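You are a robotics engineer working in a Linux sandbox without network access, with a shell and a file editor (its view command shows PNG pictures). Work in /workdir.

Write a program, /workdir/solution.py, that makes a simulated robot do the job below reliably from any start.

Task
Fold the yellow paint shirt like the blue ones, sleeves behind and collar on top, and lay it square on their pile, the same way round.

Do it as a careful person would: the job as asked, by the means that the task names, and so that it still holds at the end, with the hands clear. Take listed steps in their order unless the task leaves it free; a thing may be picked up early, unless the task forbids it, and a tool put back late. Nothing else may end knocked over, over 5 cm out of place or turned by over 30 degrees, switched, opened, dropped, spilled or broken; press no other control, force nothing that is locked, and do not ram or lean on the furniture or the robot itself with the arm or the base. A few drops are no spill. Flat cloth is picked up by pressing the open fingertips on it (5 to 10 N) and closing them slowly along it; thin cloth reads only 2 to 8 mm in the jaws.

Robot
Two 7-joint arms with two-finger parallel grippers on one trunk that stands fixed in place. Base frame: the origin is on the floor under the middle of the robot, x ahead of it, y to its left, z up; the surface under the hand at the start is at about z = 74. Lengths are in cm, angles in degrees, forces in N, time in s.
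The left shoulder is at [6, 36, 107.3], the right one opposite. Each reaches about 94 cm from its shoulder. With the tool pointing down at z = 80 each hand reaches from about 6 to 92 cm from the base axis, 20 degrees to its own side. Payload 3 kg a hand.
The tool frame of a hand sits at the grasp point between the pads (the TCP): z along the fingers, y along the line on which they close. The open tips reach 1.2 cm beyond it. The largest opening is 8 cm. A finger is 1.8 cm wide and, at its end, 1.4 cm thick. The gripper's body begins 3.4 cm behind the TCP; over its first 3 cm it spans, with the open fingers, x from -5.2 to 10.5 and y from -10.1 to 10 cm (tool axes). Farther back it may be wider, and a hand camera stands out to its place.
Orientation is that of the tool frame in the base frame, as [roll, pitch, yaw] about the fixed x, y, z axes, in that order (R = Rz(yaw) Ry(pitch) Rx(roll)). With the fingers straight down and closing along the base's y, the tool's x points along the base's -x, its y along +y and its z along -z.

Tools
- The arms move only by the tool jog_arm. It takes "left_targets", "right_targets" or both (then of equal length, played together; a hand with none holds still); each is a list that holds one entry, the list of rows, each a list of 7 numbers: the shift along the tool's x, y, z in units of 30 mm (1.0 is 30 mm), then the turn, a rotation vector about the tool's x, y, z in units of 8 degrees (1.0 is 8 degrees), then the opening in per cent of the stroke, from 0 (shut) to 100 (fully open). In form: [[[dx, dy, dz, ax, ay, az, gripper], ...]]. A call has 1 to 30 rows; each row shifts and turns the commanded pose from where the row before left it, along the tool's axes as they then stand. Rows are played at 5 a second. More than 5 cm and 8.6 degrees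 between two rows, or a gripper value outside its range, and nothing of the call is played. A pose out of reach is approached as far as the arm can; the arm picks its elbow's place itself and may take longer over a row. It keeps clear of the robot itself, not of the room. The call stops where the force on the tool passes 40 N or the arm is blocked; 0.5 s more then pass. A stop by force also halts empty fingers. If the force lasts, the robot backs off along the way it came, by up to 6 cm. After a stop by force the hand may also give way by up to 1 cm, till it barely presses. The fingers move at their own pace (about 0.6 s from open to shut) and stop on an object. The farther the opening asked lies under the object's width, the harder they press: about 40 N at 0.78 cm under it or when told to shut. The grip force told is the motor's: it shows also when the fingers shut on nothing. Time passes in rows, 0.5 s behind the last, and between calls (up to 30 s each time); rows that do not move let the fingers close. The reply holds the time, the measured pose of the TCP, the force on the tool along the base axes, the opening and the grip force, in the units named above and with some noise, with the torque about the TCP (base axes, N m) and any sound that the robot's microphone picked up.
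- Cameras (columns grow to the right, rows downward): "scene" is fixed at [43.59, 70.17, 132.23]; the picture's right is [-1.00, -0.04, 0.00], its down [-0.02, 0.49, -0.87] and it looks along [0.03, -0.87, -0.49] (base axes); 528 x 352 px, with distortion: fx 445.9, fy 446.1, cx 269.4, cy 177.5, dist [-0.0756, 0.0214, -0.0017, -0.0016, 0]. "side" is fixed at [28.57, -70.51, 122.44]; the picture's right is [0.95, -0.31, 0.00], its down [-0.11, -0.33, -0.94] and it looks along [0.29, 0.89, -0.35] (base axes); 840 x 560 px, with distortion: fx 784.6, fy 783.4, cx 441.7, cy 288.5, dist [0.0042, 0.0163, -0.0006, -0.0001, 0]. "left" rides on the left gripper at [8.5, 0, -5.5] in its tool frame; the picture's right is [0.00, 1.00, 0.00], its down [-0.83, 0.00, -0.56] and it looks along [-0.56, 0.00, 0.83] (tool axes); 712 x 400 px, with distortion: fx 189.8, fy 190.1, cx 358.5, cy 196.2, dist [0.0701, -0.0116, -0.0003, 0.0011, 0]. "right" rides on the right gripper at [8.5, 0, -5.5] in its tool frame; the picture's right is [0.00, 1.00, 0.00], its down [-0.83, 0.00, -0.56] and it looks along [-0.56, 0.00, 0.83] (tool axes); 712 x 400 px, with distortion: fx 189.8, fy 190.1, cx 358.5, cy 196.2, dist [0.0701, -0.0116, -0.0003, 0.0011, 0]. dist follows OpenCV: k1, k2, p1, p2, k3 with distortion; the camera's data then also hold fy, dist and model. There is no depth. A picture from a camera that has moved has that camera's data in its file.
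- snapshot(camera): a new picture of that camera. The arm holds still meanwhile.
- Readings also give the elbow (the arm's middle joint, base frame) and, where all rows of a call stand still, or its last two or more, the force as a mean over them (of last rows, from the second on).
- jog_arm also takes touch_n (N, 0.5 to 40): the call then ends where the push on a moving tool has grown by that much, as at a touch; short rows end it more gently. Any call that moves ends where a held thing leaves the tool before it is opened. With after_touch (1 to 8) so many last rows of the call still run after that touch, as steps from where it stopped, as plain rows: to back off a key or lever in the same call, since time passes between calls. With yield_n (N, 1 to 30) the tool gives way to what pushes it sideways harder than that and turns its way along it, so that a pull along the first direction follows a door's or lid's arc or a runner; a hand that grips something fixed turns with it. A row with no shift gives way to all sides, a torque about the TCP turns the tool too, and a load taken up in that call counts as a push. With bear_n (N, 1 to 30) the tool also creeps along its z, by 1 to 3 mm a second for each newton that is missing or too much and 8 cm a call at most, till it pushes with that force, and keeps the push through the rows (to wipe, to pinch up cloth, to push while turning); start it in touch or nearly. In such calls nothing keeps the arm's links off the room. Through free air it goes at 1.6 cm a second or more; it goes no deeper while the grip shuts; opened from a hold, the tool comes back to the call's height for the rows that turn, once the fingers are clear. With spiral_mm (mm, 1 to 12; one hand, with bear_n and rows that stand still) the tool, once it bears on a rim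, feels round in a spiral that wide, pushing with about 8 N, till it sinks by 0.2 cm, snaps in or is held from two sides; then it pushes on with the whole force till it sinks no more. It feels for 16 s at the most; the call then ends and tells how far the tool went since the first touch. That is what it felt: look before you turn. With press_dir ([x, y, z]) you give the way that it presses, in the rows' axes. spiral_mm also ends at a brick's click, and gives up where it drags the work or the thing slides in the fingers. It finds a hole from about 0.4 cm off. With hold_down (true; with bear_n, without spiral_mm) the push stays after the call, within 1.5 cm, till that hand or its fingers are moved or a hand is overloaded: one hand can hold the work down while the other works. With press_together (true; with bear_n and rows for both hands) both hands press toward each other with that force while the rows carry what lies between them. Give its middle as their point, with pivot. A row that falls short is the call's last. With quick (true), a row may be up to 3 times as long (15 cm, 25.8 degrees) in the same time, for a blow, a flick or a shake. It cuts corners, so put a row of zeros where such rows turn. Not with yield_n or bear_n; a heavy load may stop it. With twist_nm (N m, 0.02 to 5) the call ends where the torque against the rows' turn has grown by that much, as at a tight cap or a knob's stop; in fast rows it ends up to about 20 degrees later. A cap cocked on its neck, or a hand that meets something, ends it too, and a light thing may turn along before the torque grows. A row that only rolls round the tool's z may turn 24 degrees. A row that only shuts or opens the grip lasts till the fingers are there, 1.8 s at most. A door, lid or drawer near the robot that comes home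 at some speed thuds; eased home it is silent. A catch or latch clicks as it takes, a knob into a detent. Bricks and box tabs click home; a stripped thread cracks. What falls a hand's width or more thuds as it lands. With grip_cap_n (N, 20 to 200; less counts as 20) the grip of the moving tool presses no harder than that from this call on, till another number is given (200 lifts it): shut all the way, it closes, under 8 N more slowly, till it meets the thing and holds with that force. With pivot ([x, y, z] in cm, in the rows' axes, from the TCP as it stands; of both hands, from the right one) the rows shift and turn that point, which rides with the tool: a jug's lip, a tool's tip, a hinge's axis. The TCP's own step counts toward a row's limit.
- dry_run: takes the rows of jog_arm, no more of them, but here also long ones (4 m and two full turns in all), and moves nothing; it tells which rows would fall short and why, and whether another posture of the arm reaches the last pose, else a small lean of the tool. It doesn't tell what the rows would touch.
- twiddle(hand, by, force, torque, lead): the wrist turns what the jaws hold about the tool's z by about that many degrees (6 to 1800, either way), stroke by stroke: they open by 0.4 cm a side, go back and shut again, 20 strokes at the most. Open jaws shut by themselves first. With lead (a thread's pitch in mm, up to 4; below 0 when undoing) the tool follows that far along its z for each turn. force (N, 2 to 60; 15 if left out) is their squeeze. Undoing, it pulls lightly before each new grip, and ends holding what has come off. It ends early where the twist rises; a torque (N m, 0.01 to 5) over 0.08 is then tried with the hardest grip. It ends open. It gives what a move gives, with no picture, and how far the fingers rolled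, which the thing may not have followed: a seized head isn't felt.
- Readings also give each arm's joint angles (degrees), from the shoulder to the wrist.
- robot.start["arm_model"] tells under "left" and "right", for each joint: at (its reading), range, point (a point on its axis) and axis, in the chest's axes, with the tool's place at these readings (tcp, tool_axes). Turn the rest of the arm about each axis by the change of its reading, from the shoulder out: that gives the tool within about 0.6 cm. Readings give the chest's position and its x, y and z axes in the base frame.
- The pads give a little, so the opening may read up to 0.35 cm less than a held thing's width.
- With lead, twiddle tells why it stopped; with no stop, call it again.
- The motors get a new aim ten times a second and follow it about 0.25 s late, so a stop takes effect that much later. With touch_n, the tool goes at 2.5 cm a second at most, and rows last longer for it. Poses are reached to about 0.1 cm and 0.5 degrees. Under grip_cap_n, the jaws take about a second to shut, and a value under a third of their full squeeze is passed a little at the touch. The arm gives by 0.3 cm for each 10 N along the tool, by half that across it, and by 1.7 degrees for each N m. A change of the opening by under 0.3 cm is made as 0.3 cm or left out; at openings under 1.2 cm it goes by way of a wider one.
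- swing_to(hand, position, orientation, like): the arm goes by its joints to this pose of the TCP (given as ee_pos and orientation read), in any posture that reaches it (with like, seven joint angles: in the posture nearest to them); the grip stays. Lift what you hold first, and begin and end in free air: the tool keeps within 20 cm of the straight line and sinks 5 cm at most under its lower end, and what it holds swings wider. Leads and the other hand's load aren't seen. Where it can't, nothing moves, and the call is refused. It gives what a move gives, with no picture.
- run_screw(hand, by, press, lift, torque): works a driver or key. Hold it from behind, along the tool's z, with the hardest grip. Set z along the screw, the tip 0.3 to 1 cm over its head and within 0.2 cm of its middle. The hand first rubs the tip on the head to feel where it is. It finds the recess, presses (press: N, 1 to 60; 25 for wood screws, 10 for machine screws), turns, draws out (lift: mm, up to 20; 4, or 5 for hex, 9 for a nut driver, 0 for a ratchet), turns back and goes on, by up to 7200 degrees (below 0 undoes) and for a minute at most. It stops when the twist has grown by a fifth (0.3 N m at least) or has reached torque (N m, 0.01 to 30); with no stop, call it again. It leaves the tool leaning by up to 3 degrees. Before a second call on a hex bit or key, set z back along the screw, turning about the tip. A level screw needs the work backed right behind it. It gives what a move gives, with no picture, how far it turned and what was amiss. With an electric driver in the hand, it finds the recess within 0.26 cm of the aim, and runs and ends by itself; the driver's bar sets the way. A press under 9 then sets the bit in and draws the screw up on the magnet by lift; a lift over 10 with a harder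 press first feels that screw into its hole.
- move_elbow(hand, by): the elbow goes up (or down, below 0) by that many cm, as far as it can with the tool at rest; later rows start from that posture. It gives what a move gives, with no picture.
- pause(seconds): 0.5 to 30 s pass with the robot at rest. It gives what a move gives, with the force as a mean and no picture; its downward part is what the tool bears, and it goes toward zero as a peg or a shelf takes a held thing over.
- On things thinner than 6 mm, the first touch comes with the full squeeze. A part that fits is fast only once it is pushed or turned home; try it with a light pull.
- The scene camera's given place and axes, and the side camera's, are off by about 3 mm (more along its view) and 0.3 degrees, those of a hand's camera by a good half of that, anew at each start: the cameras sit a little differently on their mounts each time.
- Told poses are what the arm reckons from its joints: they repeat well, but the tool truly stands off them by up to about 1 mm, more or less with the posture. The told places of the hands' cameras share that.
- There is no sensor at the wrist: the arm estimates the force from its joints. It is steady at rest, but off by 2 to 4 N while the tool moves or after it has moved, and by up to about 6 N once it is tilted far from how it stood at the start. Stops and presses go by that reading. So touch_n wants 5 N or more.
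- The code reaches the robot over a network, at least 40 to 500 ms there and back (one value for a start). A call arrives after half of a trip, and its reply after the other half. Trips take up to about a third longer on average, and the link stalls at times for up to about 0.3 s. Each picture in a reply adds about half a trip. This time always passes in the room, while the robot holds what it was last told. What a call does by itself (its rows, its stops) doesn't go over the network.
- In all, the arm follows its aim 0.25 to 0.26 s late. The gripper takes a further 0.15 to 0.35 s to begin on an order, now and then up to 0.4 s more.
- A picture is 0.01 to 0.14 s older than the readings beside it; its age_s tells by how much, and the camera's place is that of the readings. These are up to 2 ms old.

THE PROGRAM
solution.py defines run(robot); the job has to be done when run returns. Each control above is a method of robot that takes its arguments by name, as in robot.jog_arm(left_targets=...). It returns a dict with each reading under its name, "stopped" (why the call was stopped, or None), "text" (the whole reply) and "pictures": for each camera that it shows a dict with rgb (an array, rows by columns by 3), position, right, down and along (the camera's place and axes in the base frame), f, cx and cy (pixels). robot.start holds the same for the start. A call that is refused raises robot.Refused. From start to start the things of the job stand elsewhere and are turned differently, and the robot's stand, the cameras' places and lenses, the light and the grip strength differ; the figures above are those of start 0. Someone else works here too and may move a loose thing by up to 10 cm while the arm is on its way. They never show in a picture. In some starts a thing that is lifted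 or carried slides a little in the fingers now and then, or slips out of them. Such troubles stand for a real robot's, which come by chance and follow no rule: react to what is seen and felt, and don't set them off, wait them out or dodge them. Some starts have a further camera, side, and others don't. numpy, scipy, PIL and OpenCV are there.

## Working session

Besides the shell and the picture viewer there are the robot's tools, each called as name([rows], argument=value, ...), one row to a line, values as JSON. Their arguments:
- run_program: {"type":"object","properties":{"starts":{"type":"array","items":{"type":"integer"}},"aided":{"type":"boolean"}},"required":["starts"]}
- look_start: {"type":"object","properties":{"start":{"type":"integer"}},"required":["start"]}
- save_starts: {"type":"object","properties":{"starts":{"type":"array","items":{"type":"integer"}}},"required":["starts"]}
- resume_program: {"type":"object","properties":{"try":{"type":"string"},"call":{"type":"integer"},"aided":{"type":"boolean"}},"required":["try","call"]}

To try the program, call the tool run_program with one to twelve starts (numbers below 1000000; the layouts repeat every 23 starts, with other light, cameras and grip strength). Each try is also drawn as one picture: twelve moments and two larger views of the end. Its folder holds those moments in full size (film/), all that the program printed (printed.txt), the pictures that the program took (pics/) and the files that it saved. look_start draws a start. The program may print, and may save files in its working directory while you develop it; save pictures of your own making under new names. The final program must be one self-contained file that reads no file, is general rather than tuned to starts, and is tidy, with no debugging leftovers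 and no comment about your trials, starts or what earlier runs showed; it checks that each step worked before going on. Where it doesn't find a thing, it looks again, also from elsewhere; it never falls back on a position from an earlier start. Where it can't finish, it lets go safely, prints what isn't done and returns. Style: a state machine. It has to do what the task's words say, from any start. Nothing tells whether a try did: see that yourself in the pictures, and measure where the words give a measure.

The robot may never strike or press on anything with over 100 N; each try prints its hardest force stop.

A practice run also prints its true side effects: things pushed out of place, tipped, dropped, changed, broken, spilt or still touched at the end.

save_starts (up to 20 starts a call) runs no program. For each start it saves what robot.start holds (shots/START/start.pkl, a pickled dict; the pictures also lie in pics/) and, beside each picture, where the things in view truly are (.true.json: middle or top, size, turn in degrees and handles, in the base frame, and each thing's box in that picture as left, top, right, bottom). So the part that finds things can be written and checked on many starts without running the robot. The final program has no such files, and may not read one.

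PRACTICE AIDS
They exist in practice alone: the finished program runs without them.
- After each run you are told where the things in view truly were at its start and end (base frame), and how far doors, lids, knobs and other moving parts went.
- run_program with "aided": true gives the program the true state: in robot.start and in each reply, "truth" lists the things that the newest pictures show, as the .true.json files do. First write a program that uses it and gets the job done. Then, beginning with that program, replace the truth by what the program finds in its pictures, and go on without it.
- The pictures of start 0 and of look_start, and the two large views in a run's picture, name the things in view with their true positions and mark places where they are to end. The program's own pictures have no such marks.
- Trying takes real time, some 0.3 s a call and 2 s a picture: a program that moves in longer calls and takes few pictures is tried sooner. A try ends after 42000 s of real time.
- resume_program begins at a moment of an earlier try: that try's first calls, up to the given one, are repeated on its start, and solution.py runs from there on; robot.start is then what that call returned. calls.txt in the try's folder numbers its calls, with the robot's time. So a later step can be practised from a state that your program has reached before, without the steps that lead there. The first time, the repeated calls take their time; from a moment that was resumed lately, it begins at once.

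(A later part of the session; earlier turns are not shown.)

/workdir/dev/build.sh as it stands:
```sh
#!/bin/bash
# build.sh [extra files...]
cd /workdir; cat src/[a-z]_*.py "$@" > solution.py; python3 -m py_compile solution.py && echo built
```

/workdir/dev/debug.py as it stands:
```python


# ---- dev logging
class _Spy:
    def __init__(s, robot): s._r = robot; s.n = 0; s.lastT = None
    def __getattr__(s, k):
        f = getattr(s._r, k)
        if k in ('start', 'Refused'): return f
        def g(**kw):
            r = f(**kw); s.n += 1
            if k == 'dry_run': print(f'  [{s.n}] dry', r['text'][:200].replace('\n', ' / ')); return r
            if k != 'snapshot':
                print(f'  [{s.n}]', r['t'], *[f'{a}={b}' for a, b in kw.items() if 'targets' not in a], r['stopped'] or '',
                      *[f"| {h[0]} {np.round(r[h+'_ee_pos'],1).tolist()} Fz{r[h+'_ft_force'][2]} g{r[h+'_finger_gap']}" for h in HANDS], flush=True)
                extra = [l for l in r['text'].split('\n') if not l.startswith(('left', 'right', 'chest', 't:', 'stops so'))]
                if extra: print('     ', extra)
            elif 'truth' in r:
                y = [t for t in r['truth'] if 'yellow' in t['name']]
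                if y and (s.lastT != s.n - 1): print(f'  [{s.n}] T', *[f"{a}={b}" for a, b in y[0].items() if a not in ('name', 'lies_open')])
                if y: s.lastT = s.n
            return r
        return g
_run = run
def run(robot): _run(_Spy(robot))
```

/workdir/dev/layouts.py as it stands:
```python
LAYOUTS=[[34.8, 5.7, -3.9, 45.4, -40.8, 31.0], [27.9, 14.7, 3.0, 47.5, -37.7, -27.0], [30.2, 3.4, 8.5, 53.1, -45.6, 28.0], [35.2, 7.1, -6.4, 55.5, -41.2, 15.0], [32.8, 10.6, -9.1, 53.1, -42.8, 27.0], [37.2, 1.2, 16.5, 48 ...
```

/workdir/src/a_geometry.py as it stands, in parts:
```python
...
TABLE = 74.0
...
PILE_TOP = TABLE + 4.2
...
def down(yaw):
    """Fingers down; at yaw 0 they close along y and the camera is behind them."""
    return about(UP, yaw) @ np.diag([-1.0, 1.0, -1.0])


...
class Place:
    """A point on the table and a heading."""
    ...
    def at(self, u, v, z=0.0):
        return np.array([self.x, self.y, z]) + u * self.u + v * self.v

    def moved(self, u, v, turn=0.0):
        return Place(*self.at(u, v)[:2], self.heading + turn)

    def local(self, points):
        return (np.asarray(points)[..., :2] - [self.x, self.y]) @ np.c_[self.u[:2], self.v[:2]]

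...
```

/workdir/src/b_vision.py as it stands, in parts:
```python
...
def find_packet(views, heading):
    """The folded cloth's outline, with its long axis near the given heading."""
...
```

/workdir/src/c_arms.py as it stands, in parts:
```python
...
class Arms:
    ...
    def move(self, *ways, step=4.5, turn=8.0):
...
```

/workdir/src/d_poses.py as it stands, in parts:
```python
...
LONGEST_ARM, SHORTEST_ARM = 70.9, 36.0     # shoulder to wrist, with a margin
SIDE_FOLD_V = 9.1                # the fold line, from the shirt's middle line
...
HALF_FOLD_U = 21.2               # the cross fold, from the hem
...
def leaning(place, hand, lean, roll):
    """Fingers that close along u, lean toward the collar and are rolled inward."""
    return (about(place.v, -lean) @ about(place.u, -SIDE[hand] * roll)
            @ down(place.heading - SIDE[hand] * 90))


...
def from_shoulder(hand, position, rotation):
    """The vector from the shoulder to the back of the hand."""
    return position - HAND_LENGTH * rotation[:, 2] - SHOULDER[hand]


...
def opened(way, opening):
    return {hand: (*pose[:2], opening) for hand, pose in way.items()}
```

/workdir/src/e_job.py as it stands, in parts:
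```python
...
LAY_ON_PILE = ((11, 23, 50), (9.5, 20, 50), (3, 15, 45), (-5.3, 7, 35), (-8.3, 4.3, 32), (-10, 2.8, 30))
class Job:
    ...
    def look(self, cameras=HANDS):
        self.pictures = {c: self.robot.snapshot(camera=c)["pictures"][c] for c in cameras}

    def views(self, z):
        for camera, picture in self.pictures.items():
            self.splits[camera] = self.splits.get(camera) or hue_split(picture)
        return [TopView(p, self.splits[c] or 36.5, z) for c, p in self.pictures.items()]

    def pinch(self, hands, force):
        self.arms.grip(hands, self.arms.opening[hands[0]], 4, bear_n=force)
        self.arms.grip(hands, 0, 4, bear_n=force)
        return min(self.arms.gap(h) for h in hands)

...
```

View /workdir/dev/m2.png

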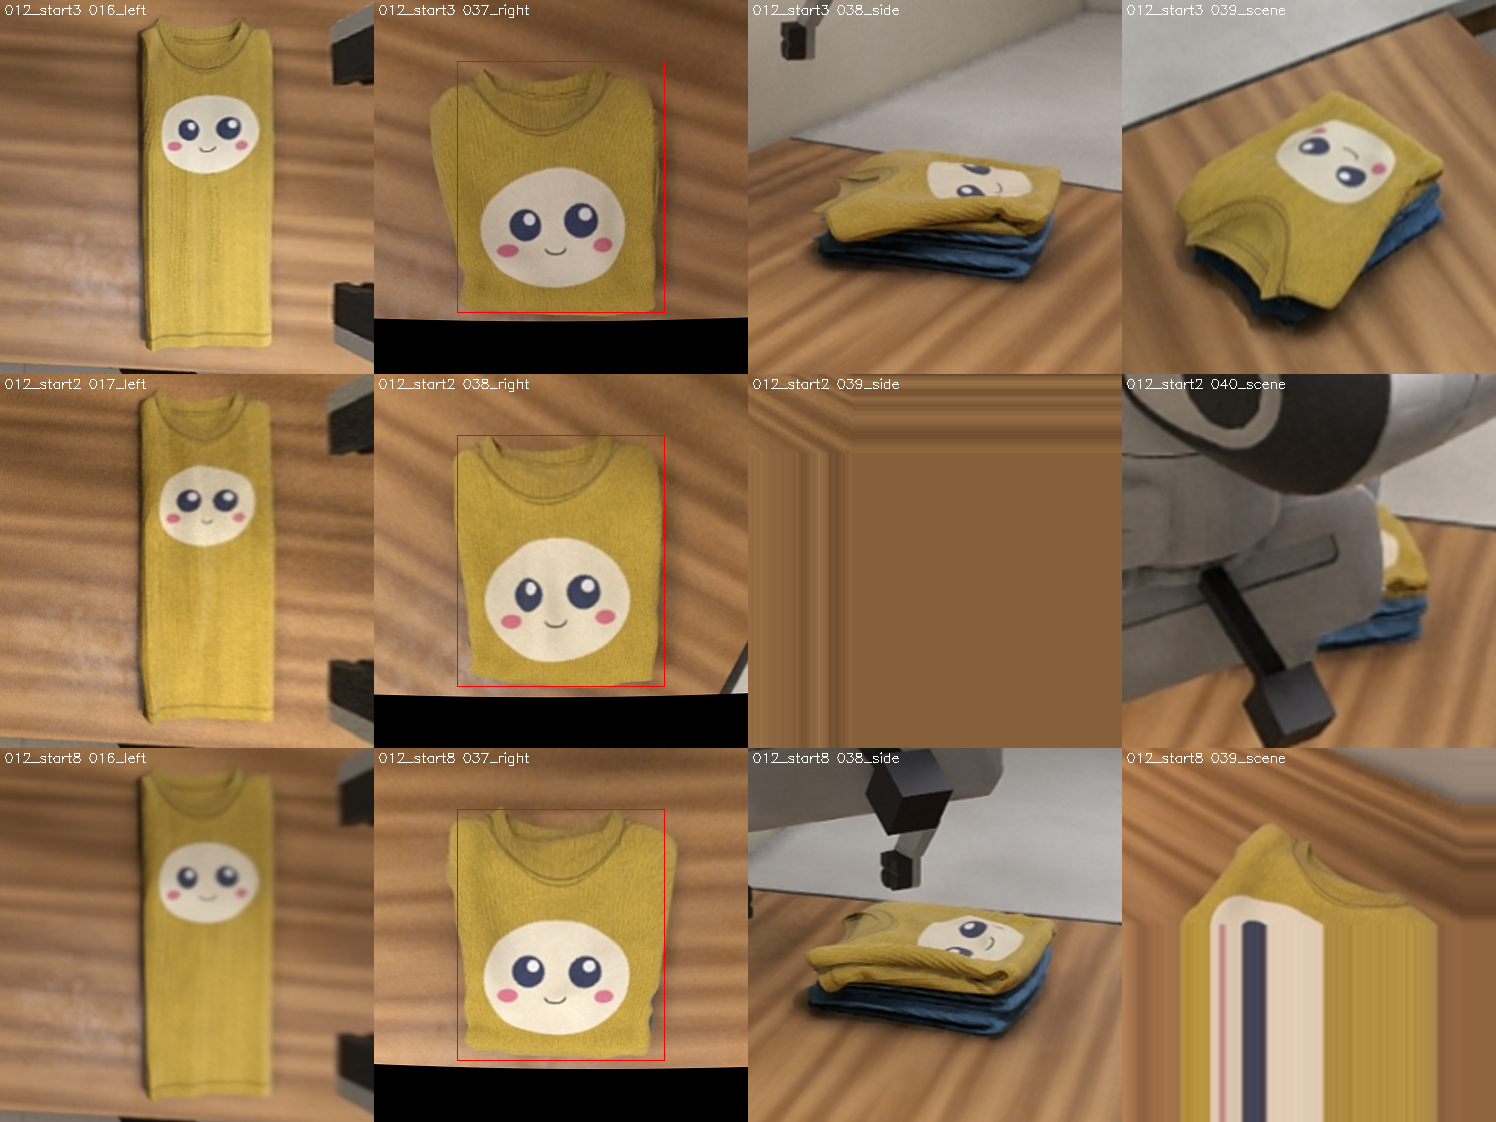

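View /workdir/dev/m3.png

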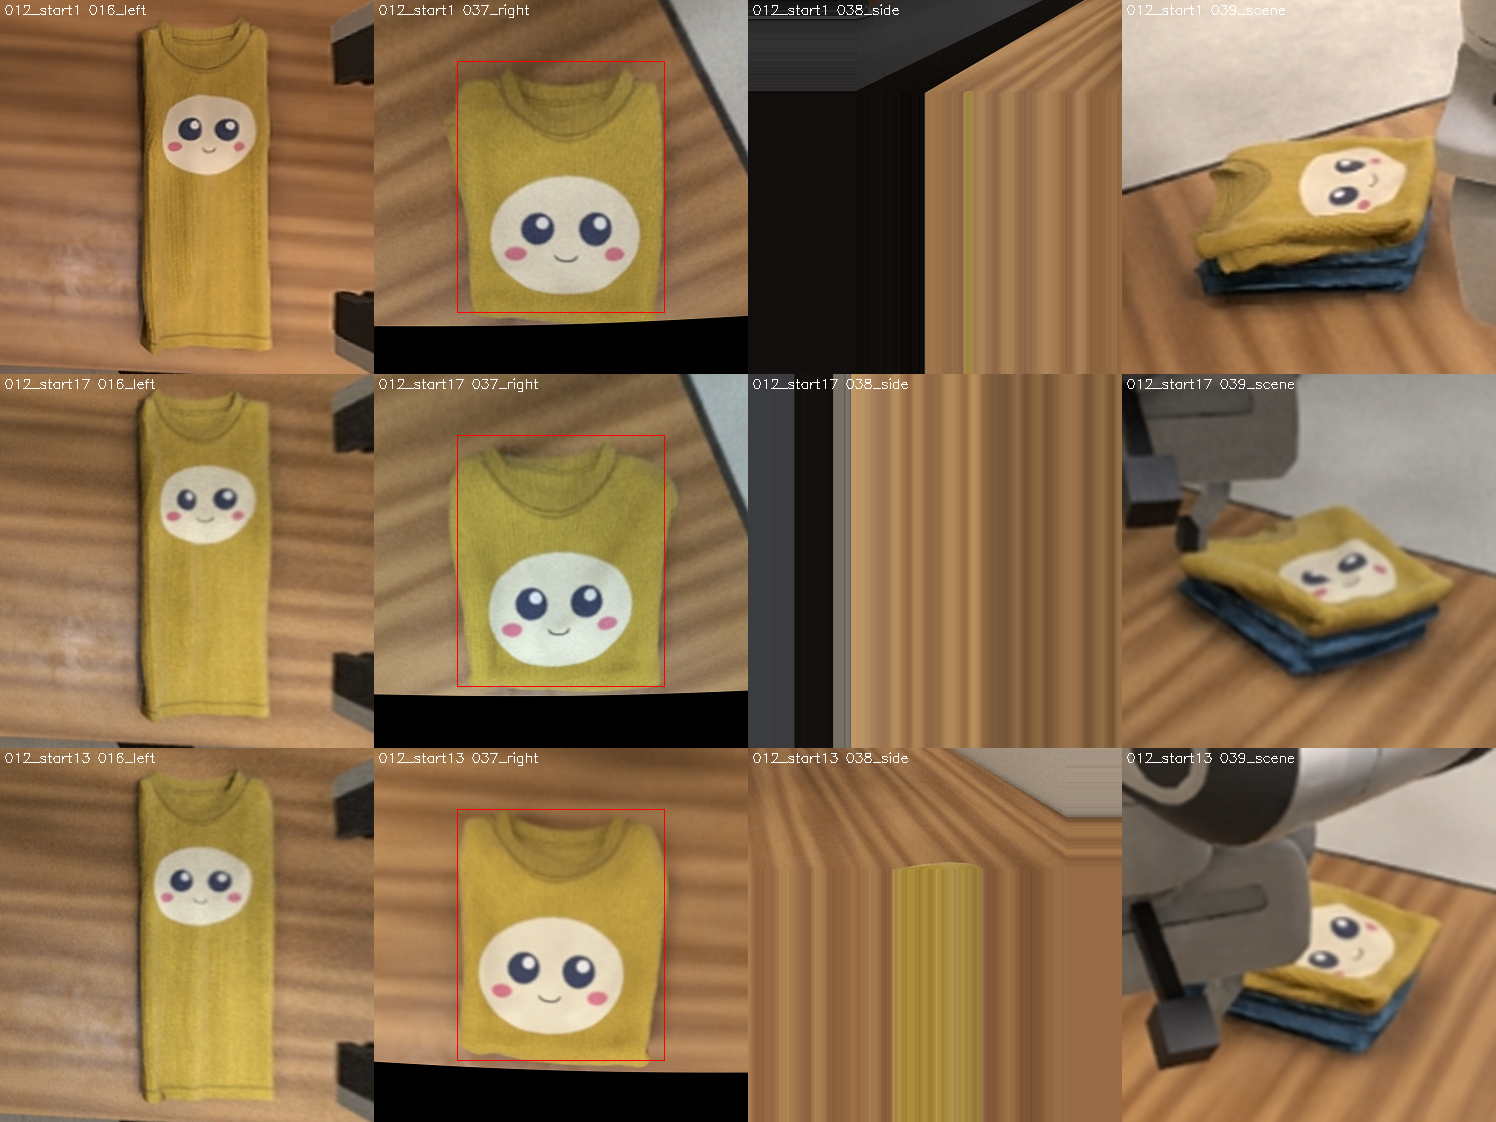

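View /workdir/dev/m1.png

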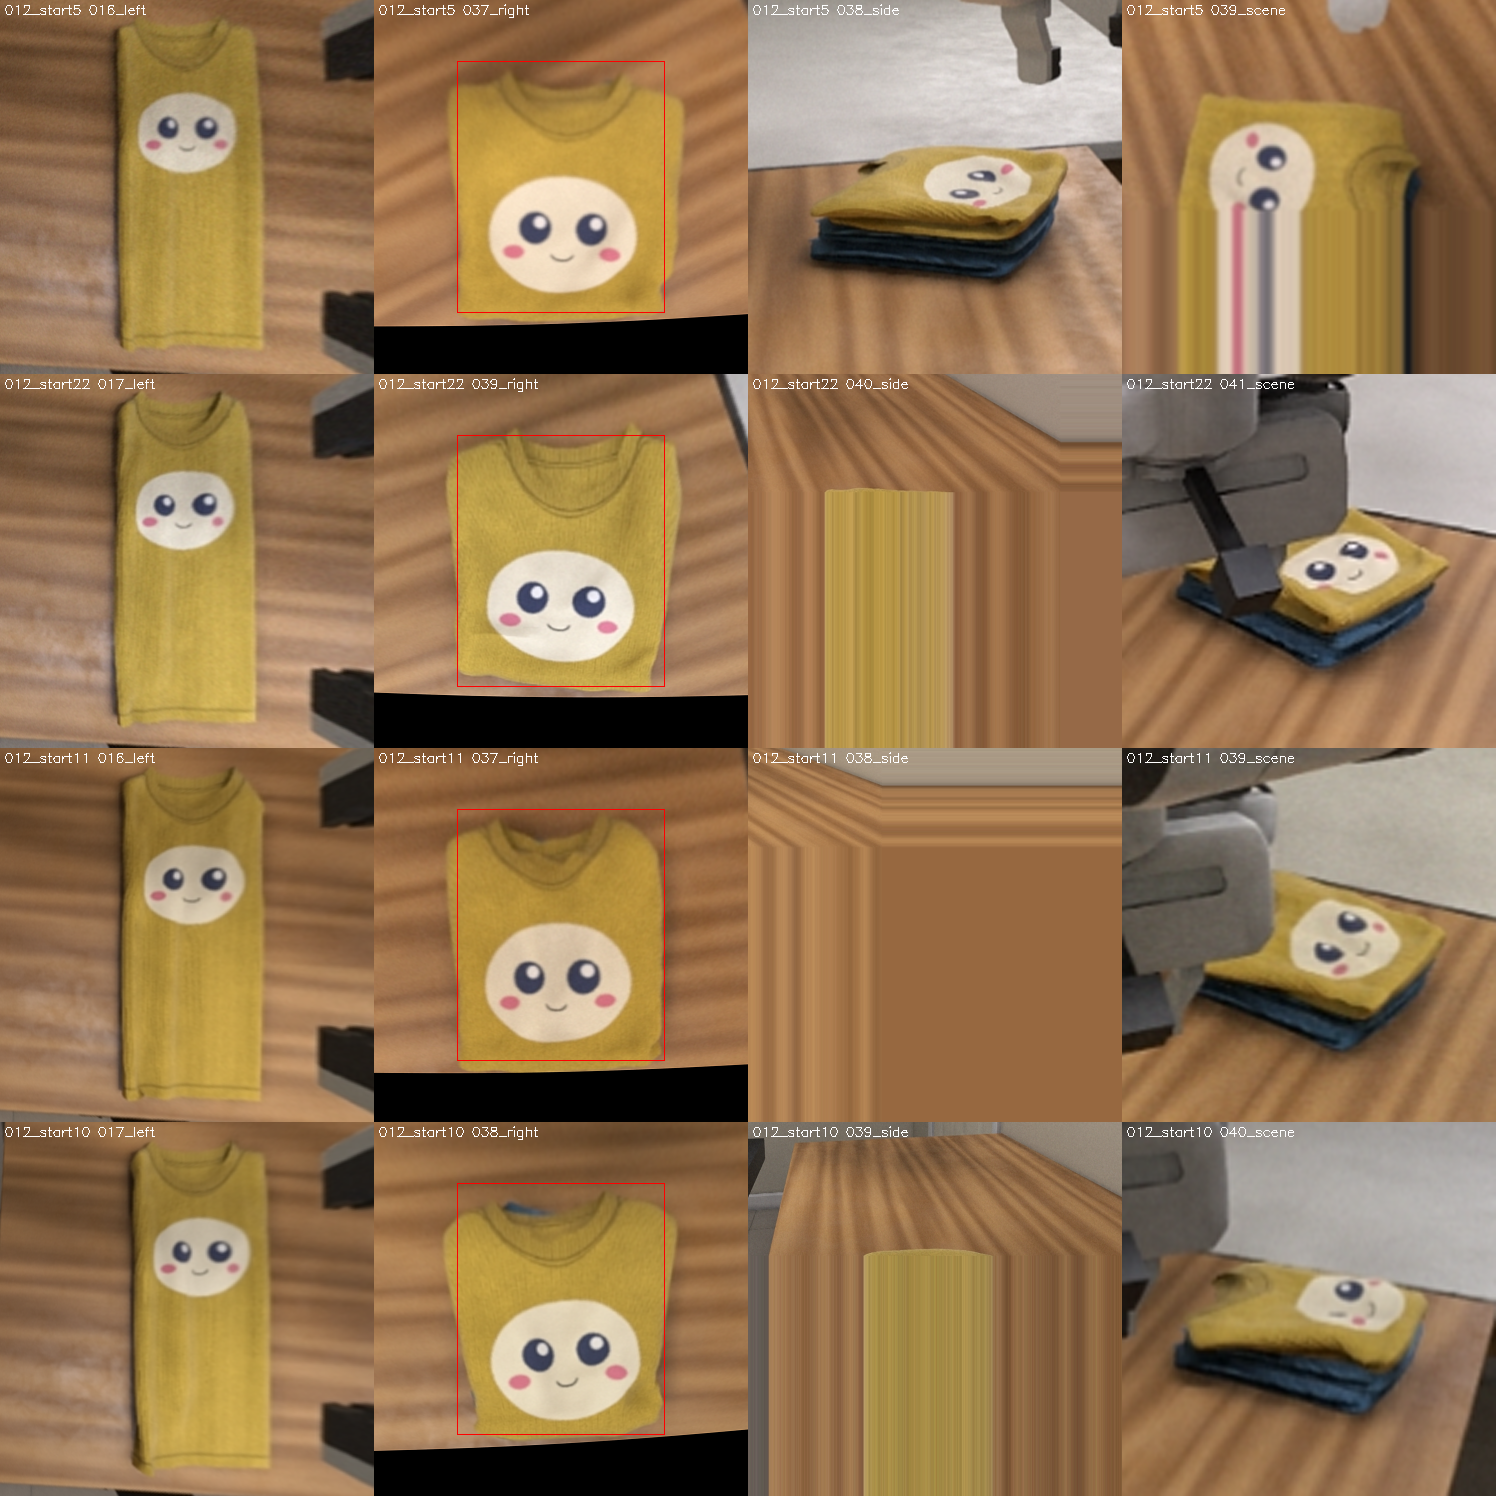

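```bash
cd /workdir && for s in 3 2 8 1 17 13 5 22 11 10; do echo "== $s"; grep -E "^pile|^packet" runs/012_start$s/printed.txt; grep " T " runs/012_start$s/printed.txt | tail -1; done; for s in 4 9; do echo "== $s"; tail -14 runs/012_start$s/printed.txt | cut -c1-260; done
```

```text
== 3
pile (55.5, -40.9) at 15.5 degrees 0.7106255894372838
packet 21.4 by 19.8 cm at (54.4, -40.0) at 16.0 degrees, fill 0.95, print 108 cm2 at [-3.0, -0.7] [-0.81184854  1.14643656]
  [28] T centre=[54.3, -40.8, 79.6] corners=[[43.3, -35.4, 80.1], [47.4, -52.2, 80.2], [67.2, -45.7, 78.8], [60.0, -27.6, 78.0]] top_z=81.8 own_corners=[[61.1, -35.0, 79.8], [62.7, -42.7, 78.8], [59.6, -42.5, 80.4], [61.8, -40.3, 79.2]] neck=[64.7, -37.0, 78.3]
== 2
pile (53.0, -45.3) at 28.1 degrees 0.6756120527306968
packet 21.7 by 18.2 cm at (52.7, -45.6) at 29.1 degrees, fill 0.96, print 111 cm2 at [-3.2, 0.2] [-0.42740187 -0.11152586]
  [28] T centre=[52.4, -46.1, 79.6] corners=[[40.4, -43.3, 79.3], [47.5, -57.9, 79.6], [65.9, -47.4, 79.1], [56.7, -32.5, 78.8]] top_z=81.8 own_corners=[[59.9, -38.5, 78.6], [61.0, -44.8, 79.0], [57.2, -45.3, 79.7], [59.3, -48.4, 80.5]] neck=[61.5, -39.5, 78.3]
== 8
pile (53.1, -41.1) at -3.3 degrees 0.663389884255589
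packet 21.3 by 19.6 cm at (52.7, -41.5) at -4.3 degrees, fill 0.93, print 107 cm2 at [-3.7, 0.3] [-0.38266475 -0.37665622]
  [28] T centre=[52.2, -41.2, 79.4] corners=[[41.3, -48.2, 79.4], [61.1, -52.2, 78.7], [62.8, -32.0, 80.1], [43.6, -32.3, 79.5]] top_z=81.9 own_corners=[[62.9, -36.5, 78.4], [60.7, -44.6, 79.8], [58.6, -38.9, 79.6], [57.4, -46.7, 80.0]] neck=[62.7, -41.5, 78.3]
== 1
pile (47.4, -37.5) at -25.3 degrees 0.6350904799370575
packet 21.9 by 18.7 cm at (46.6, -36.9) at -25.8 degrees, fill 0.95, print 113 cm2 at [-3.2, -0.6] [-1.03550425  0.14180314]
  [28] T centre=[46.1, -37.0, 79.6] corners=[[33.4, -39.3, 80.5], [52.5, -49.8, 78.9], [59.9, -33.8, 79.8], [41.5, -25.9, 80.6]] top_z=81.8 own_corners=[[58.4, -35.6, 78.9], [51.3, -42.0, 79.4], [51.1, -38.3, 79.0], [48.6, -44.5, 80.5]] neck=[56.2, -42.6, 78.3]
== 17
pile (53.8, -36.5) at -22.2 degrees 0.669772583701832
packet 21.4 by 19.5 cm at (52.9, -36.2) at -24.2 degrees, fill 0.95, print 108 cm2 at [-3.4, -0.1] [-0.98323333 -0.00615623]
  [28] T centre=[52.4, -36.4, 79.5] corners=[[40.1, -40.5, 80.1], [57.4, -48.9, 78.8], [65.1, -30.6, 78.6], [46.5, -25.2, 80.3]] top_z=82.1 own_corners=[[62.1, -37.4, 79.4], [59.4, -44.4, 78.8], [59.6, -37.9, 79.2], [54.9, -41.8, 79.7]] neck=[63.2, -39.5, 78.4]
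== 13
pile (51.4, -38.2) at -0.3 degrees 0.6493998736576121
packet 21.8 by 18.3 cm at (50.8, -38.1) at -2.3 degrees, fill 0.96, print 107 cm2 at [-3.1, 0.4] [-0.5970451   0.05273042]
  [28] T centre=[50.2, -38.5, 79.7] corners=[[39.7, -46.0, 80.5], [61.3, -45.9, 80.3], [61.5, -29.5, 79.4], [41.6, -29.7, 81.1]] top_z=82.1 own_corners=[[60.5, -34.3, 78.3], [56.6, -40.8, 79.6], [55.6, -40.5, 79.8], [55.0, -44.5, 81.4]] neck=[61.4, -38.2, 78.3]
== 5
pile (48.1, -34.9) at -25.2 degrees 0.5824637906868089
packet 21.4 by 20.5 cm at (46.8, -34.7) at -28.2 degrees, fill 0.96, print 108 cm2 at [-3.0, 0.1] [-1.32013988 -0.40122112]
  [28] T centre=[46.7, -34.6, 79.5] corners=[[34.3, -38.3, 79.9], [50.2, -48.5, 78.5], [60.4, -29.9, 79.3], [42.2, -21.7, 80.4]] top_z=81.7 own_corners=[[55.3, -35.1, 79.7], [52.8, -42.4, 79.3], [52.6, -37.9, 80.0], [50.9, -37.2, 81.2]] neck=[56.2, -39.5, 78.3]
== 22
pile (51.7, -38.8) at -20.3 degrees 0.6395038467577328
packet 22.6 by 20.1 cm at (51.3, -39.4) at -20.8 degrees, fill 0.95, print 105 cm2 at [-3.9, 0.1] [-0.18720434 -0.63789   ]
  [28] T centre=[50.5, -38.8, 79.4] corners=[[37.6, -42.7, 79.9], [56.7, -50.9, 82.7], [63.5, -33.1, 79.7], [44.6, -27.6, 79.9]] top_z=82.8 own_corners=[[63.4, -37.2, 78.8], [57.1, -46.1, 79.7], [57.0, -39.5, 78.8], [54.9, -43.8, 79.8]] neck=[60.8, -43.6, 79.0]
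== 11
pile (49.9, -44.0) at -8.3 degrees 0.7097331240188383
packet 22.0 by 18.9 cm at (48.8, -43.7) at -8.3 degrees, fill 0.97, print 108 cm2 at [-3.0, 0.1] [-1.11342681  0.18354356]
  [28] T centre=[48.6, -43.8, 79.7] corners=[[38.1, -51.0, 79.8], [59.1, -51.2, 79.8], [60.4, -35.5, 78.8], [40.2, -33.3, 80.0]] top_z=82.6 own_corners=[[55.9, -43.7, 79.3], [54.9, -48.8, 79.1], [54.2, -49.6, 79.3], [53.5, -48.2, 81.9]] neck=[59.1, -44.7, 78.7]
== 10
pile (43.4, -48.4) at -1.7 degrees 0.7415180684866656
packet 21.1 by 20.0 cm at (42.2, -48.8) at -1.7 degrees, fill 0.92, print 113 cm2 at [-3.5, -0.1] [-1.1306196  -0.37364304]
  [28] T centre=[42.1, -48.6, 79.7] corners=[[33.4, -39.7, 79.8], [32.7, -56.6, 78.9], [51.0, -59.8, 78.2], [51.6, -38.6, 78.8]] top_z=82.1 own_corners=[[51.3, -45.4, 78.6], [51.1, -51.9, 79.2], [48.2, -47.2, 79.2], [47.3, -52.0, 80.7]] neck=[52.3, -48.2, 78.3]
== 4
    ~~~~~^^^^^^^
  File "solution.py", line 600, in run
    def run(robot): _run(_Spy(robot))
                    ~~~~^^^^^^^^^^^^^
  File "solution.py", line 576, in run
    state = state()
  File "solution.py", line 550, in carry
    arms.move(across(Place(58, -5, self.pile.heading / 2), TABLE + 28),
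    ~~~~~~~~~^^^^^^^^^^^^^^^^^^^^^^^^^^^^^^^^^^^^^^^^^^^^^^^^^^^^^^^^^^
              over_pile(self.pile, *LOOK_OVER_PILE), step=3.5, turn=6)
              ^^^^^^^^^^^^^^^^^^^^^^^^^^^^^^^^^^^^^^^^^^^^^^^^^^^^^^^^
  File "solution.py", line 382, in move
    raise Trouble(f"a move ended {miss:.1f} cm short ({self.reading['stopped'] or 'no stop'})")
<run_path>.Trouble: a move ended 23.9 cm short (no stop)
== 9
    ~~~~~^^^^^^^
  File "solution.py", line 600, in run
    def run(robot): _run(_Spy(robot))
                    ~~~~^^^^^^^^^^^^^
  File "solution.py", line 576, in run
    state = state()
  File "solution.py", line 550, in carry
    arms.move(across(Place(58, -5, self.pile.heading / 2), TABLE + 28),
    ~~~~~~~~~^^^^^^^^^^^^^^^^^^^^^^^^^^^^^^^^^^^^^^^^^^^^^^^^^^^^^^^^^^
              over_pile(self.pile, *LOOK_OVER_PILE), step=3.5, turn=6)
              ^^^^^^^^^^^^^^^^^^^^^^^^^^^^^^^^^^^^^^^^^^^^^^^^^^^^^^^^
  File "solution.py", line 382, in move
    raise Trouble(f"a move ended {miss:.1f} cm short ({self.reading['stopped'] or 'no stop'})")
<run_path>.Trouble: a move ended 14.9 cm short (no stop)
```

```bash
cd /workdir && cat runs/012_start13/printed.txt | cut -c1-220; cat runs/012_start13/calls.txt | cut -c1-150 | head -50
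```

```text
layout 13 {'SIDE_FOLD_V': 8.3, 'HALF_GRIP_V': 5.2}
shirt (29.1, 2.6) at 1.9 degrees 0.9778311965811965 pile (51.5, -38.1) at 0.6 degrees 0.497011638880151
  [1] 6.0  | l [68.4, 12.2, 81.0] Fz-1.3 g3.99 | r [30.9, 11.1, 81.1] Fz1.3 g3.99
  [2] T centre=[52.2, 3.5, 74.2] corners=[[28.5, 19.4, 74.2], [29.6, -13.8, 74.2], [64.5, -21.3, 74.3], [62.9, 29.1, 74.3]] top_z=74.8 own_corners=[[28.5, 19.4, 74.2], [29.6, -13.8, 74.2], [64.5, -21.3, 74.3], [62.9, 29.
  [4] 7.9  | l [68.3, 12.3, 76.0] Fz-1.2 g3.99 | r [30.9, 10.9, 76.0] Fz0.9 g3.99
  [5] 9.4 bear_n=7  | l [68.4, 12.2, 75.5] Fz6.5 g3.99 | r [30.9, 10.9, 75.4] Fz6.8 g3.99
  [6] 17.3 bear_n=7  | l [68.4, 12.1, 75.5] Fz5.9 g0.38 | r [30.9, 11.0, 75.4] Fz6.9 g0.4
  [7] 22.1  | l [68.3, 27.9, 110.6] Fz-2.0 g0.38 | r [30.8, 26.1, 110.6] Fz-1.2 g0.4
  [8] 28.1  | l [70.2, -10.1, 77.6] Fz-0.8 g0.38 | r [32.9, -12.0, 77.6] Fz1.2 g0.4
  [9] 32.3  | l [68.4, 21.7, 76.7] Fz-1.3 g0.38 | r [31.1, 19.7, 76.7] Fz-0.5 g0.4
  [10] 33.8  | l [68.6, 21.8, 76.7] Fz-1.0 g2.37 | r [31.1, 19.8, 76.7] Fz-0.3 g2.39
  [11] 38.1  | l [50.8, 29.4, 104.0] Fz-1.9 g5.14 | r [52.4, -4.5, 104.2] Fz1.1 g5.27
  [12] T centre=[52.7, 13.9, 74.7] corners=[[29.3, 21.1, 74.7], [30.3, 4.3, 75.3], [72.6, 7.8, 75.0], [71.6, 23.8, 75.1]] top_z=76.2 own_corners=[[29.5, 14.2, 74.2], [30.1, 10.4, 74.1], [63.2, 20.3, 74.1], [64.5, 7.5, 75
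strip 43.1 by 18.1 cm at (50.9, 14.1) at 2.5 degrees, fill 0.99, print 102 cm2 at [7.0, 0.9]
  [14] 40.8  | l [50.4, 19.3, 81.0] Fz-1.0 g5.14 | r [50.8, 9.0, 81.0] Fz2.2 g5.27
  [15] T centre=[52.7, 13.9, 74.7] corners=[[29.3, 21.1, 74.7], [30.3, 4.3, 75.3], [72.6, 7.8, 75.0], [71.6, 23.8, 75.1]] top_z=76.2 own_corners=[[29.5, 14.2, 74.2], [30.1, 10.4, 74.1], [63.2, 20.3, 74.1], [64.5, 7.5, 75
  [17] 42.5  | l [50.4, 19.3, 76.6] Fz-0.6 g5.14 | r [50.9, 8.8, 76.6] Fz1.3 g5.27
  [18] 44.5 bear_n=8  | l [50.3, 19.0, 75.8] Fz4.1 g5.14 | r [50.8, 9.1, 75.9] Fz3.2 g5.17
  [19] 52.0 bear_n=8  | l [50.5, 18.9, 75.8] Fz7.8 g0.71 | r [50.9, 9.3, 75.8] Fz7.9 g0.78
  [20] 54.9  | l [50.3, 19.3, 100.6] Fz-0.9 g0.65 | r [51.0, 8.8, 100.6] Fz-1.1 g0.78
  [21] 59.3  | l [53.5, -32.8, 102.0] Fz-3.3 g0.65 | r [53.6, -43.2, 102.1] Fz-2.0 g0.76
  [22] T centre=[54.8, -38.1, 92.4] corners=[[52.9, -45.9, 99.2], [58.8, -45.3, 86.2], [60.1, -30.5, 82.4], [52.0, -29.7, 82.4]] top_z=103.1 own_corners=[[54.1, -34.0, 81.0], [51.2, -40.5, 82.8], [52.2, -39.4, 85.9], [57
pile (51.4, -38.2) at -0.3 degrees 0.6493998736576121
  [24] 65.3  | l [41.4, -32.8, 81.0] Fz-1.3 g0.63 | r [41.4, -43.2, 81.0] Fz1.5 g0.76
  [25] 66.7  | l [41.1, -33.0, 81.1] Fz-2.6 g2.83 | r [41.0, -43.4, 81.1] Fz0.1 g2.75
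  [26] 68.6  | l [41.4, -29.1, 87.2] Fz-4.1 g2.83 | r [41.4, -47.1, 87.1] Fz-0.8 g2.75
  [27] 72.9  | l [45.1, 12.0, 103.9] Fz-1.2 g8.0 | r [53.4, -38.2, 107.2] Fz-0.3 g7.98
  [28] T centre=[50.2, -38.5, 79.7] corners=[[39.7, -46.0, 80.5], [61.3, -45.9, 80.3], [61.5, -29.5, 79.4], [41.6, -29.7, 81.1]] top_z=82.1 own_corners=[[60.5, -34.3, 78.3], [56.6, -40.8, 79.6], [55.6, -40.5, 79.8], [55.
packet 21.8 by 18.3 cm at (50.8, -38.1) at -2.3 degrees, fill 0.96, print 107 cm2 at [-3.1, 0.4] [-0.5970451   0.05273042]
1 6.0 s jog_arm
2 6.2 s snapshot
3 6.5 s snapshot
4 7.9 s jog_arm
5 9.4 s jog_arm
6 17.3 s jog_arm
7 22.1 s jog_arm
8 28.1 s jog_arm
9 32.3 s jog_arm
10 33.8 s jog_arm
11 38.1 s jog_arm
12 38.3 s snapshot
13 38.6 s snapshot
14 40.8 s jog_arm
15 41.0 s snapshot
16 41.3 s snapshot
17 42.5 s jog_arm
18 44.5 s jog_arm
19 52.0 s jog_arm
20 54.9 s jog_arm
21 59.3 s jog_arm
22 59.5 s snapshot
23 59.8 s snapshot
24 65.3 s jog_arm
25 66.7 s jog_arm
26 68.6 s jog_arm
27 72.9 s jog_arm
28 73.1 s snapshot
29 73.4 s snapshot
30 73.7 s snapshot
```

```bash
cd /workdir && cat > dev/one.py <<'EOF'

ONE_OPEN=65; ONE_V=0.0; ONE_FORCE=8
def solo(place,z,lean=0): return {"right":(place.at(0,ONE_V,z),leaning(place,"right",lean,0))}
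def solo_over(pile,u,h,lean):
    p=pile.at(u,ONE_V,PILE_TOP+h)
    for l in np.linspace(min(lean,30),0,13):
        R=leaning(pile,"right",l,0)
        if np.linalg.norm(from_shoulder("right",p,R))>=SHORTEST_ARM+1: break
    return {"right":(p,R)}
def _look(self,cams):
    for c in cams:
        try: self.robot.snapshot(camera=c)
        except Exception as e: pass
def take_middle(self):
    arms,strip=self.arms,self.strip
    self.line=line=strip.place.moved(HALF_FOLD_U-strip.length/2,0)
    arms.move(opened(solo(line,TABLE+7),ONE_OPEN)|{"left":(line.at(0,30,TABLE+28),leaning(line,"left",0,20))})
    arms.move(solo(line,TABLE+2.6))
    print("gap",self.pinch(("right",),ONE_FORCE))
    arms.move(solo(line,TABLE+12),step=2.5)
    _look(self,("left",))
    arms.move(solo(line,TABLE+28),step=2.5)
    _look(self,("left","right","side","scene"))
    pile=self.pile
    arms.move(solo(Place(55,-10,pile.heading/2),TABLE+29),solo_over(pile,11,25,30),step=3.5,turn=6)
    _look(self,("right",))
    arms.move(*[solo_over(pile,u+.7,h,l) for u,h,l in LAY_ON_PILE],step=2)
    arms.move(opened(solo_over(pile,-9.6,2.9,30),35))
    arms.move(solo_over(pile,-10.8,4,28),solo_over(pile,-9.3,9,25),step=2)
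    arms.move({"right":(pile.at(0,0,PILE_TOP+29),down(pile.heading),100)})
    self.look(("right",))
    packet=find_packet(self.views(PILE_TOP+1.3),pile.heading)
    print("packet",packet,pile.local([packet.place.x,packet.place.y]))
    _look(self,("side","scene"))
Job.take_middle=take_middle
EOF
cat > dev/var.py <<'EOF'

A=dict(SIDE_FOLD_V=8.3); B=dict(SIDE_FOLD_V=8.3,ONE_OPEN=95); C=dict(SIDE_FOLD_V=8.8)
VARIANTS={3:A,15:A,8:B,14:B,5:C,19:C}
_run2=run
def run(robot):
    b=max([t for t in robot.start['truth'] if 'blue' in t['name']],key=lambda t:t['centre'][2])
    i=int(np.argmin([np.hypot(L[3]-b['centre'][0],L[4]-b['centre'][1])+abs(L[5]-b['yaw']-90) for L in LAYOUTS]))
    print('layout',i,VARIANTS.get(i)); globals().update(VARIANTS.get(i,{}))
    _run2(robot)
EOF
python3 - <<'EOF'
import re
s=open('dev/debug.py').read()
# log to a file so that the reply stays short
s=s.replace("# ---- dev logging\n","# ---- dev logging\n_LOG=open('log.txt','w')\ndef _log(*a,**k): print(*a,file=_LOG,flush=True)\n")
head,rest=s.split("class _Spy",1)
rest=rest.replace("print(","_log(")
open('dev/debug.py','w').write(head+"class _Spy"+rest)
EOF
dev/build.sh dev/one.py dev/debug.py dev/layouts.py dev/var.py
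```

```text
built
```

run_program(starts=[3,15,8,14,5,19], aided=true)

```text
start 3: the program ran to its end; ended at 72 s after 33 calls; force stops 0; side effects: none; picture: runs/013_start3/film.png
truly, at the start (base frame, cm): yellow paint shirt middle [58.2, 4.5, 74.2], its own corners (two of the hem, then the upper outer ends) [[37.1, 23.6, 74.2], [33.3, -9.5, 74.2], [66.8, -21.9, 74.3], [72.4, 28.2, 74.3]], the middle of its top edge [78.4, 2.2, 74.2], 100% lying open; folded blue paint shirt middle [55.5, -41.2, 77.1], turned -75.0 degrees; folded blue paint shirt middle [56.5, -39.9, 75.0], turned -78.0 degrees
truly, at the end (base frame, cm): yellow paint shirt middle [56.9, -40.8, 80.3], its own corners (two of the hem, then the upper outer ends) [[57.6, -35.8, 78.3], [62.8, -42.6, 78.3], [63.4, -35.7, 78.3], [66.8, -36.1, 78.0]], the middle of its top edge [65.7, -40.3, 78.6], 25% lying open; folded blue paint shirt middle [55.5, -41.2, 77.1], turned -75.0 degrees; folded blue paint shirt middle [56.5, -39.9, 75.0], turned -78.0 degrees
layout 3 {'SIDE_FOLD_V': 8.3}
shirt (35.2, 7.3) at -6.4 degrees 0.9826620323042322 pile (55.5, -41.1) at 14.4 degrees 0.893953634085213
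strip 43.4 by 17.8 cm at (51.0, 13.9) at 3.0 degrees, fill 1.00, print 102 cm2 at [7.1, -0.0]
gap 0.45
packet 22.3 by 16.9 cm at (56.7, -40.6) at 35.4 degrees, fill 0.90, print 80 cm2 at [-3.2, 2.9] [1.22240718 0.14835103]

start 15: the program ran to its end; ended at 77 s after 33 calls; force stops 0; side effects: none; picture: runs/013_start15/film.png
truly, at the start (base frame, cm): yellow paint shirt middle [54.2, 0.7, 74.2], its own corners (two of the hem, then the upper outer ends) [[30.8, 17.0, 74.2], [31.3, -16.3, 74.2], [66.1, -24.3, 74.3], [65.3, 26.1, 74.3]], the middle of its top edge [74.5, 1.0, 74.2], 100% lying open; folded blue paint shirt middle [60.7, -50.6, 77.1], turned -85.0 degrees; folded blue paint shirt middle [61.9, -49.9, 75.0], turned -87.0 degrees
truly, at the end (base frame, cm): yellow paint shirt middle [60.2, -50.5, 80.0], its own corners (two of the hem, then the upper outer ends) [[66.9, -48.5, 79.1], [69.6, -50.7, 79.4], [64.0, -47.4, 80.5], [64.7, -54.0, 80.1]], the middle of its top edge [71.7, -51.4, 79.2], 23% lying open; folded blue paint shirt middle [60.7, -50.6, 77.1], turned -85.0 degrees; folded blue paint shirt middle [61.9, -49.9, 75.0], turned -87.0 degrees
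truly, parts that move: door lever turns from 0 (shut) to 40 (open) degrees: -0 at the start, -0 to -0 on the way, -0 at the end
layout 15 {'SIDE_FOLD_V': 8.3}
shirt (31.0, 0.1) at 1.1 degrees 0.9844387433233798 pile (60.7, -50.5) at 3.9 degrees 0.9123055162659123
strip 43.6 by 17.2 cm at (50.9, 14.2) at 3.5 degrees, fill 0.96, print 100 cm2 at [7.3, 0.2]
gap 0.72
packet 22.6 by 16.1 cm at (61.6, -50.4) at 6.4 degrees, fill 0.93, print 116 cm2 at [-3.1, -0.2] [0.86312834 0.05635568]

start 8: the program ran to its end; ended at 63 s after 33 calls; force stops 0; side effects: none; picture: runs/013_start8/film.png
truly, at the start (base frame, cm): yellow paint shirt middle [56.1, 5.5, 74.2], its own corners (two of the hem, then the upper outer ends) [[36.0, 25.8, 74.2], [30.5, -7.0, 74.2], [63.2, -21.3, 74.3], [71.6, 28.5, 74.3]], the middle of its top edge [76.1, 2.1, 74.2], 100% lying open; folded blue paint shirt middle [52.9, -41.6, 77.1], turned -93.0 degrees; folded blue paint shirt middle [53.9, -41.6, 75.0], turned -96.0 degrees
truly, at the end (base frame, cm): yellow paint shirt middle [51.6, -41.2, 79.7], its own corners (two of the hem, then the upper outer ends) [[58.7, -39.8, 80.7], [59.1, -42.0, 79.2], [57.3, -42.3, 79.7], [56.2, -47.8, 80.7]], the middle of its top edge [62.5, -40.9, 79.0], 26% lying open; folded blue paint shirt middle [52.9, -41.6, 77.1], turned -93.0 degrees; folded blue paint shirt middle [53.9, -41.6, 75.0], turned -96.0 degrees
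layout 8 {'SIDE_FOLD_V': 8.3, 'ONE_OPEN': 95}
shirt (33.5, 9.5) at -10.0 degrees 0.9901473459968045 pile (53.0, -41.5) at -3.4 degrees 0.8349196442502731
strip 43.3 by 17.7 cm at (51.2, 14.0) at 3.5 degrees, fill 0.99, print 102 cm2 at [7.0, 0.4]
gap 0.52
packet 21.1 by 17.1 cm at (52.2, -41.5) at -1.4 degrees, fill 0.99, print 103 cm2 at [-2.8, 0.4] [-0.74438655 -0.01914304]

start 14: the program ran to its end; ended at 82 s after 33 calls; force stops 0; side effects: none; picture: runs/013_start14/film.png
truly, at the start (base frame, cm): yellow paint shirt middle [52.3, 2.6, 74.2], its own corners (two of the hem, then the upper outer ends) [[29.4, 19.7, 74.2], [28.9, -13.6, 74.2], [63.4, -22.8, 74.3], [64.2, 27.6, 74.3]], the middle of its top edge [72.6, 2.3, 74.2], 100% lying open; folded blue paint shirt middle [54.1, -46.3, 77.1], turned -107.0 degrees; folded blue paint shirt middle [55.1, -46.2, 75.0], turned -109.0 degrees
truly, at the end (base frame, cm): yellow paint shirt middle [52.9, -45.9, 79.7], its own corners (two of the hem, then the upper outer ends) [[61.8, -46.2, 79.4], [60.2, -49.1, 78.9], [60.9, -45.0, 80.1], [55.5, -53.1, 80.5]], the middle of its top edge [63.0, -48.8, 78.3], 26% lying open; folded blue paint shirt middle [54.1, -46.3, 77.1], turned -107.0 degrees; folded blue paint shirt middle [55.1, -46.2, 75.0], turned -109.0 degrees
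layout 14 {'SIDE_FOLD_V': 8.3, 'ONE_OPEN': 95}
shirt (29.3, 3.1) at -1.1 degrees 0.9850208678749071 pile (54.0, -46.3) at -16.7 degrees 0.7734658463480044
strip 43.5 by 17.5 cm at (50.9, 13.7) at 3.5 degrees, fill 1.00, print 96 cm2 at [7.2, 0.1]
gap 0.81
packet 21.8 by 17.7 cm at (53.4, -45.8) at -16.7 degrees, fill 0.96, print 85 cm2 at [-3.0, 0.5] [-0.71731598  0.28686756]

start 5: the program ran to its end; ended at 66 s after 33 calls; force stops 0; side effects: none; picture: runs/013_start5/film.png
truly, at the start (base frame, cm): yellow paint shirt middle [59.4, 7.8, 74.2], its own corners (two of the hem, then the upper outer ends) [[32.5, 17.2, 74.2], [41.9, -14.8, 74.2], [77.6, -13.2, 74.3], [63.2, 35.2, 74.3]], the middle of its top edge [78.8, 13.5, 74.2], 100% lying open; folded blue paint shirt middle [48.1, -35.0, 77.1], turned -117.0 degrees; folded blue paint shirt middle [49.0, -34.6, 75.0], turned -119.0 degrees
truly, at the end (base frame, cm): yellow paint shirt middle [50.6, -35.2, 80.1], its own corners (two of the hem, then the upper outer ends) [[58.3, -29.7, 78.2], [51.8, -42.7, 78.6], [58.1, -42.4, 77.2], [62.0, -32.8, 75.4]], the middle of its top edge [58.3, -41.0, 79.9], 25% lying open; folded blue paint shirt middle [48.1, -35.0, 77.1], turned -117.0 degrees; folded blue paint shirt middle [49.0, -34.6, 75.0], turned -119.0 degrees
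layout 5 {'SIDE_FOLD_V': 8.8}
shirt (37.1, 1.2) at 16.2 degrees 0.98503995905673 pile (48.1, -35.0) at -26.1 degrees 0.49107565945348286
strip 43.5 by 19.0 cm at (51.1, 15.1) at 3.0 degrees, fill 0.99, print 106 cm2 at [6.9, 0.5]
gap 0.42
packet 22.3 by 19.1 cm at (49.8, -36.7) at 1.4 degrees, fill 0.88, print 52 cm2 at [-4.4, 5.2] [ 2.31585179 -0.8568544 ]

start 19: the program ran to its end; ended at 60 s after 33 calls; force stops 0; side effects: none; picture: runs/013_start19/film.png
truly, at the start (base frame, cm): yellow paint shirt middle [57.3, 11.1, 74.2], its own corners (two of the hem, then the upper outer ends) [[33.4, 26.6, 74.2], [35.0, -6.7, 74.2], [70.0, -13.6, 74.3], [67.6, 36.8, 74.3]], the middle of its top edge [77.6, 12.0, 74.2], 100% lying open; folded blue paint shirt middle [52.8, -39.5, 77.1], turned -108.0 degrees; folded blue paint shirt middle [53.7, -39.3, 75.0], turned -110.0 degrees
truly, at the end (base frame, cm): yellow paint shirt middle [55.2, -41.2, 80.3], its own corners (two of the hem, then the upper outer ends) [[62.3, -34.9, 78.3], [58.1, -47.6, 78.3], [58.2, -52.6, 74.1], [63.8, -35.9, 78.4]], the middle of its top edge [62.5, -42.5, 78.3], 24% lying open; folded blue paint shirt middle [52.8, -39.5, 77.1], turned -108.0 degrees; folded blue paint shirt middle [53.7, -39.3, 75.0], turned -110.0 degrees
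layout 19 {'SIDE_FOLD_V': 8.8}
shirt (34.1, 9.7) at 2.8 degrees 0.9885322078697191 pile (52.9, -39.7) at -18.0 degrees 0.9155150753768844
strip 43.4 by 18.5 cm at (51.2, 15.2) at 3.0 degrees, fill 1.00, print 100 cm2 at [7.0, 0.7]
gap 0.4
packet 24.0 by 17.5 cm at (55.3, -42.5) at -5.0 degrees, fill 0.80, print 61 cm2 at [-5.8, 3.4] [ 3.17347264 -1.82453594]
```

```bash
cd /workdir && ls runs/013_start3/pics | grep png | tr '\n' ' ' && python3 dev/ends.py 013_start3:-3,-2,-1 013_start15:-3,-2,-1 013_start8:-3,-2,-1 && cp dev/m1.png dev/m2.png && python3 dev/ends.py 013_start14:-3,-2,-1 013_start5:-3,-2,-1 013_start19:-3,-2,-1 && python3 -c "
import cv2,numpy as np
cv2.imwrite('dev/m1.png',np.hstack([cv2.imread('dev/m2.png'),cv2.imread('dev/m1.png')]))"
```

```text
000_left.png 000_right.png 000_scene.png 000_side.png 003_left.png 004_right.png 016_left.png 017_right.png 025_left.png 027_left.png 028_right.png 029_side.png 031_scene.png 033_right.png 040_right.png 041_side.png 042_scene.png 
```

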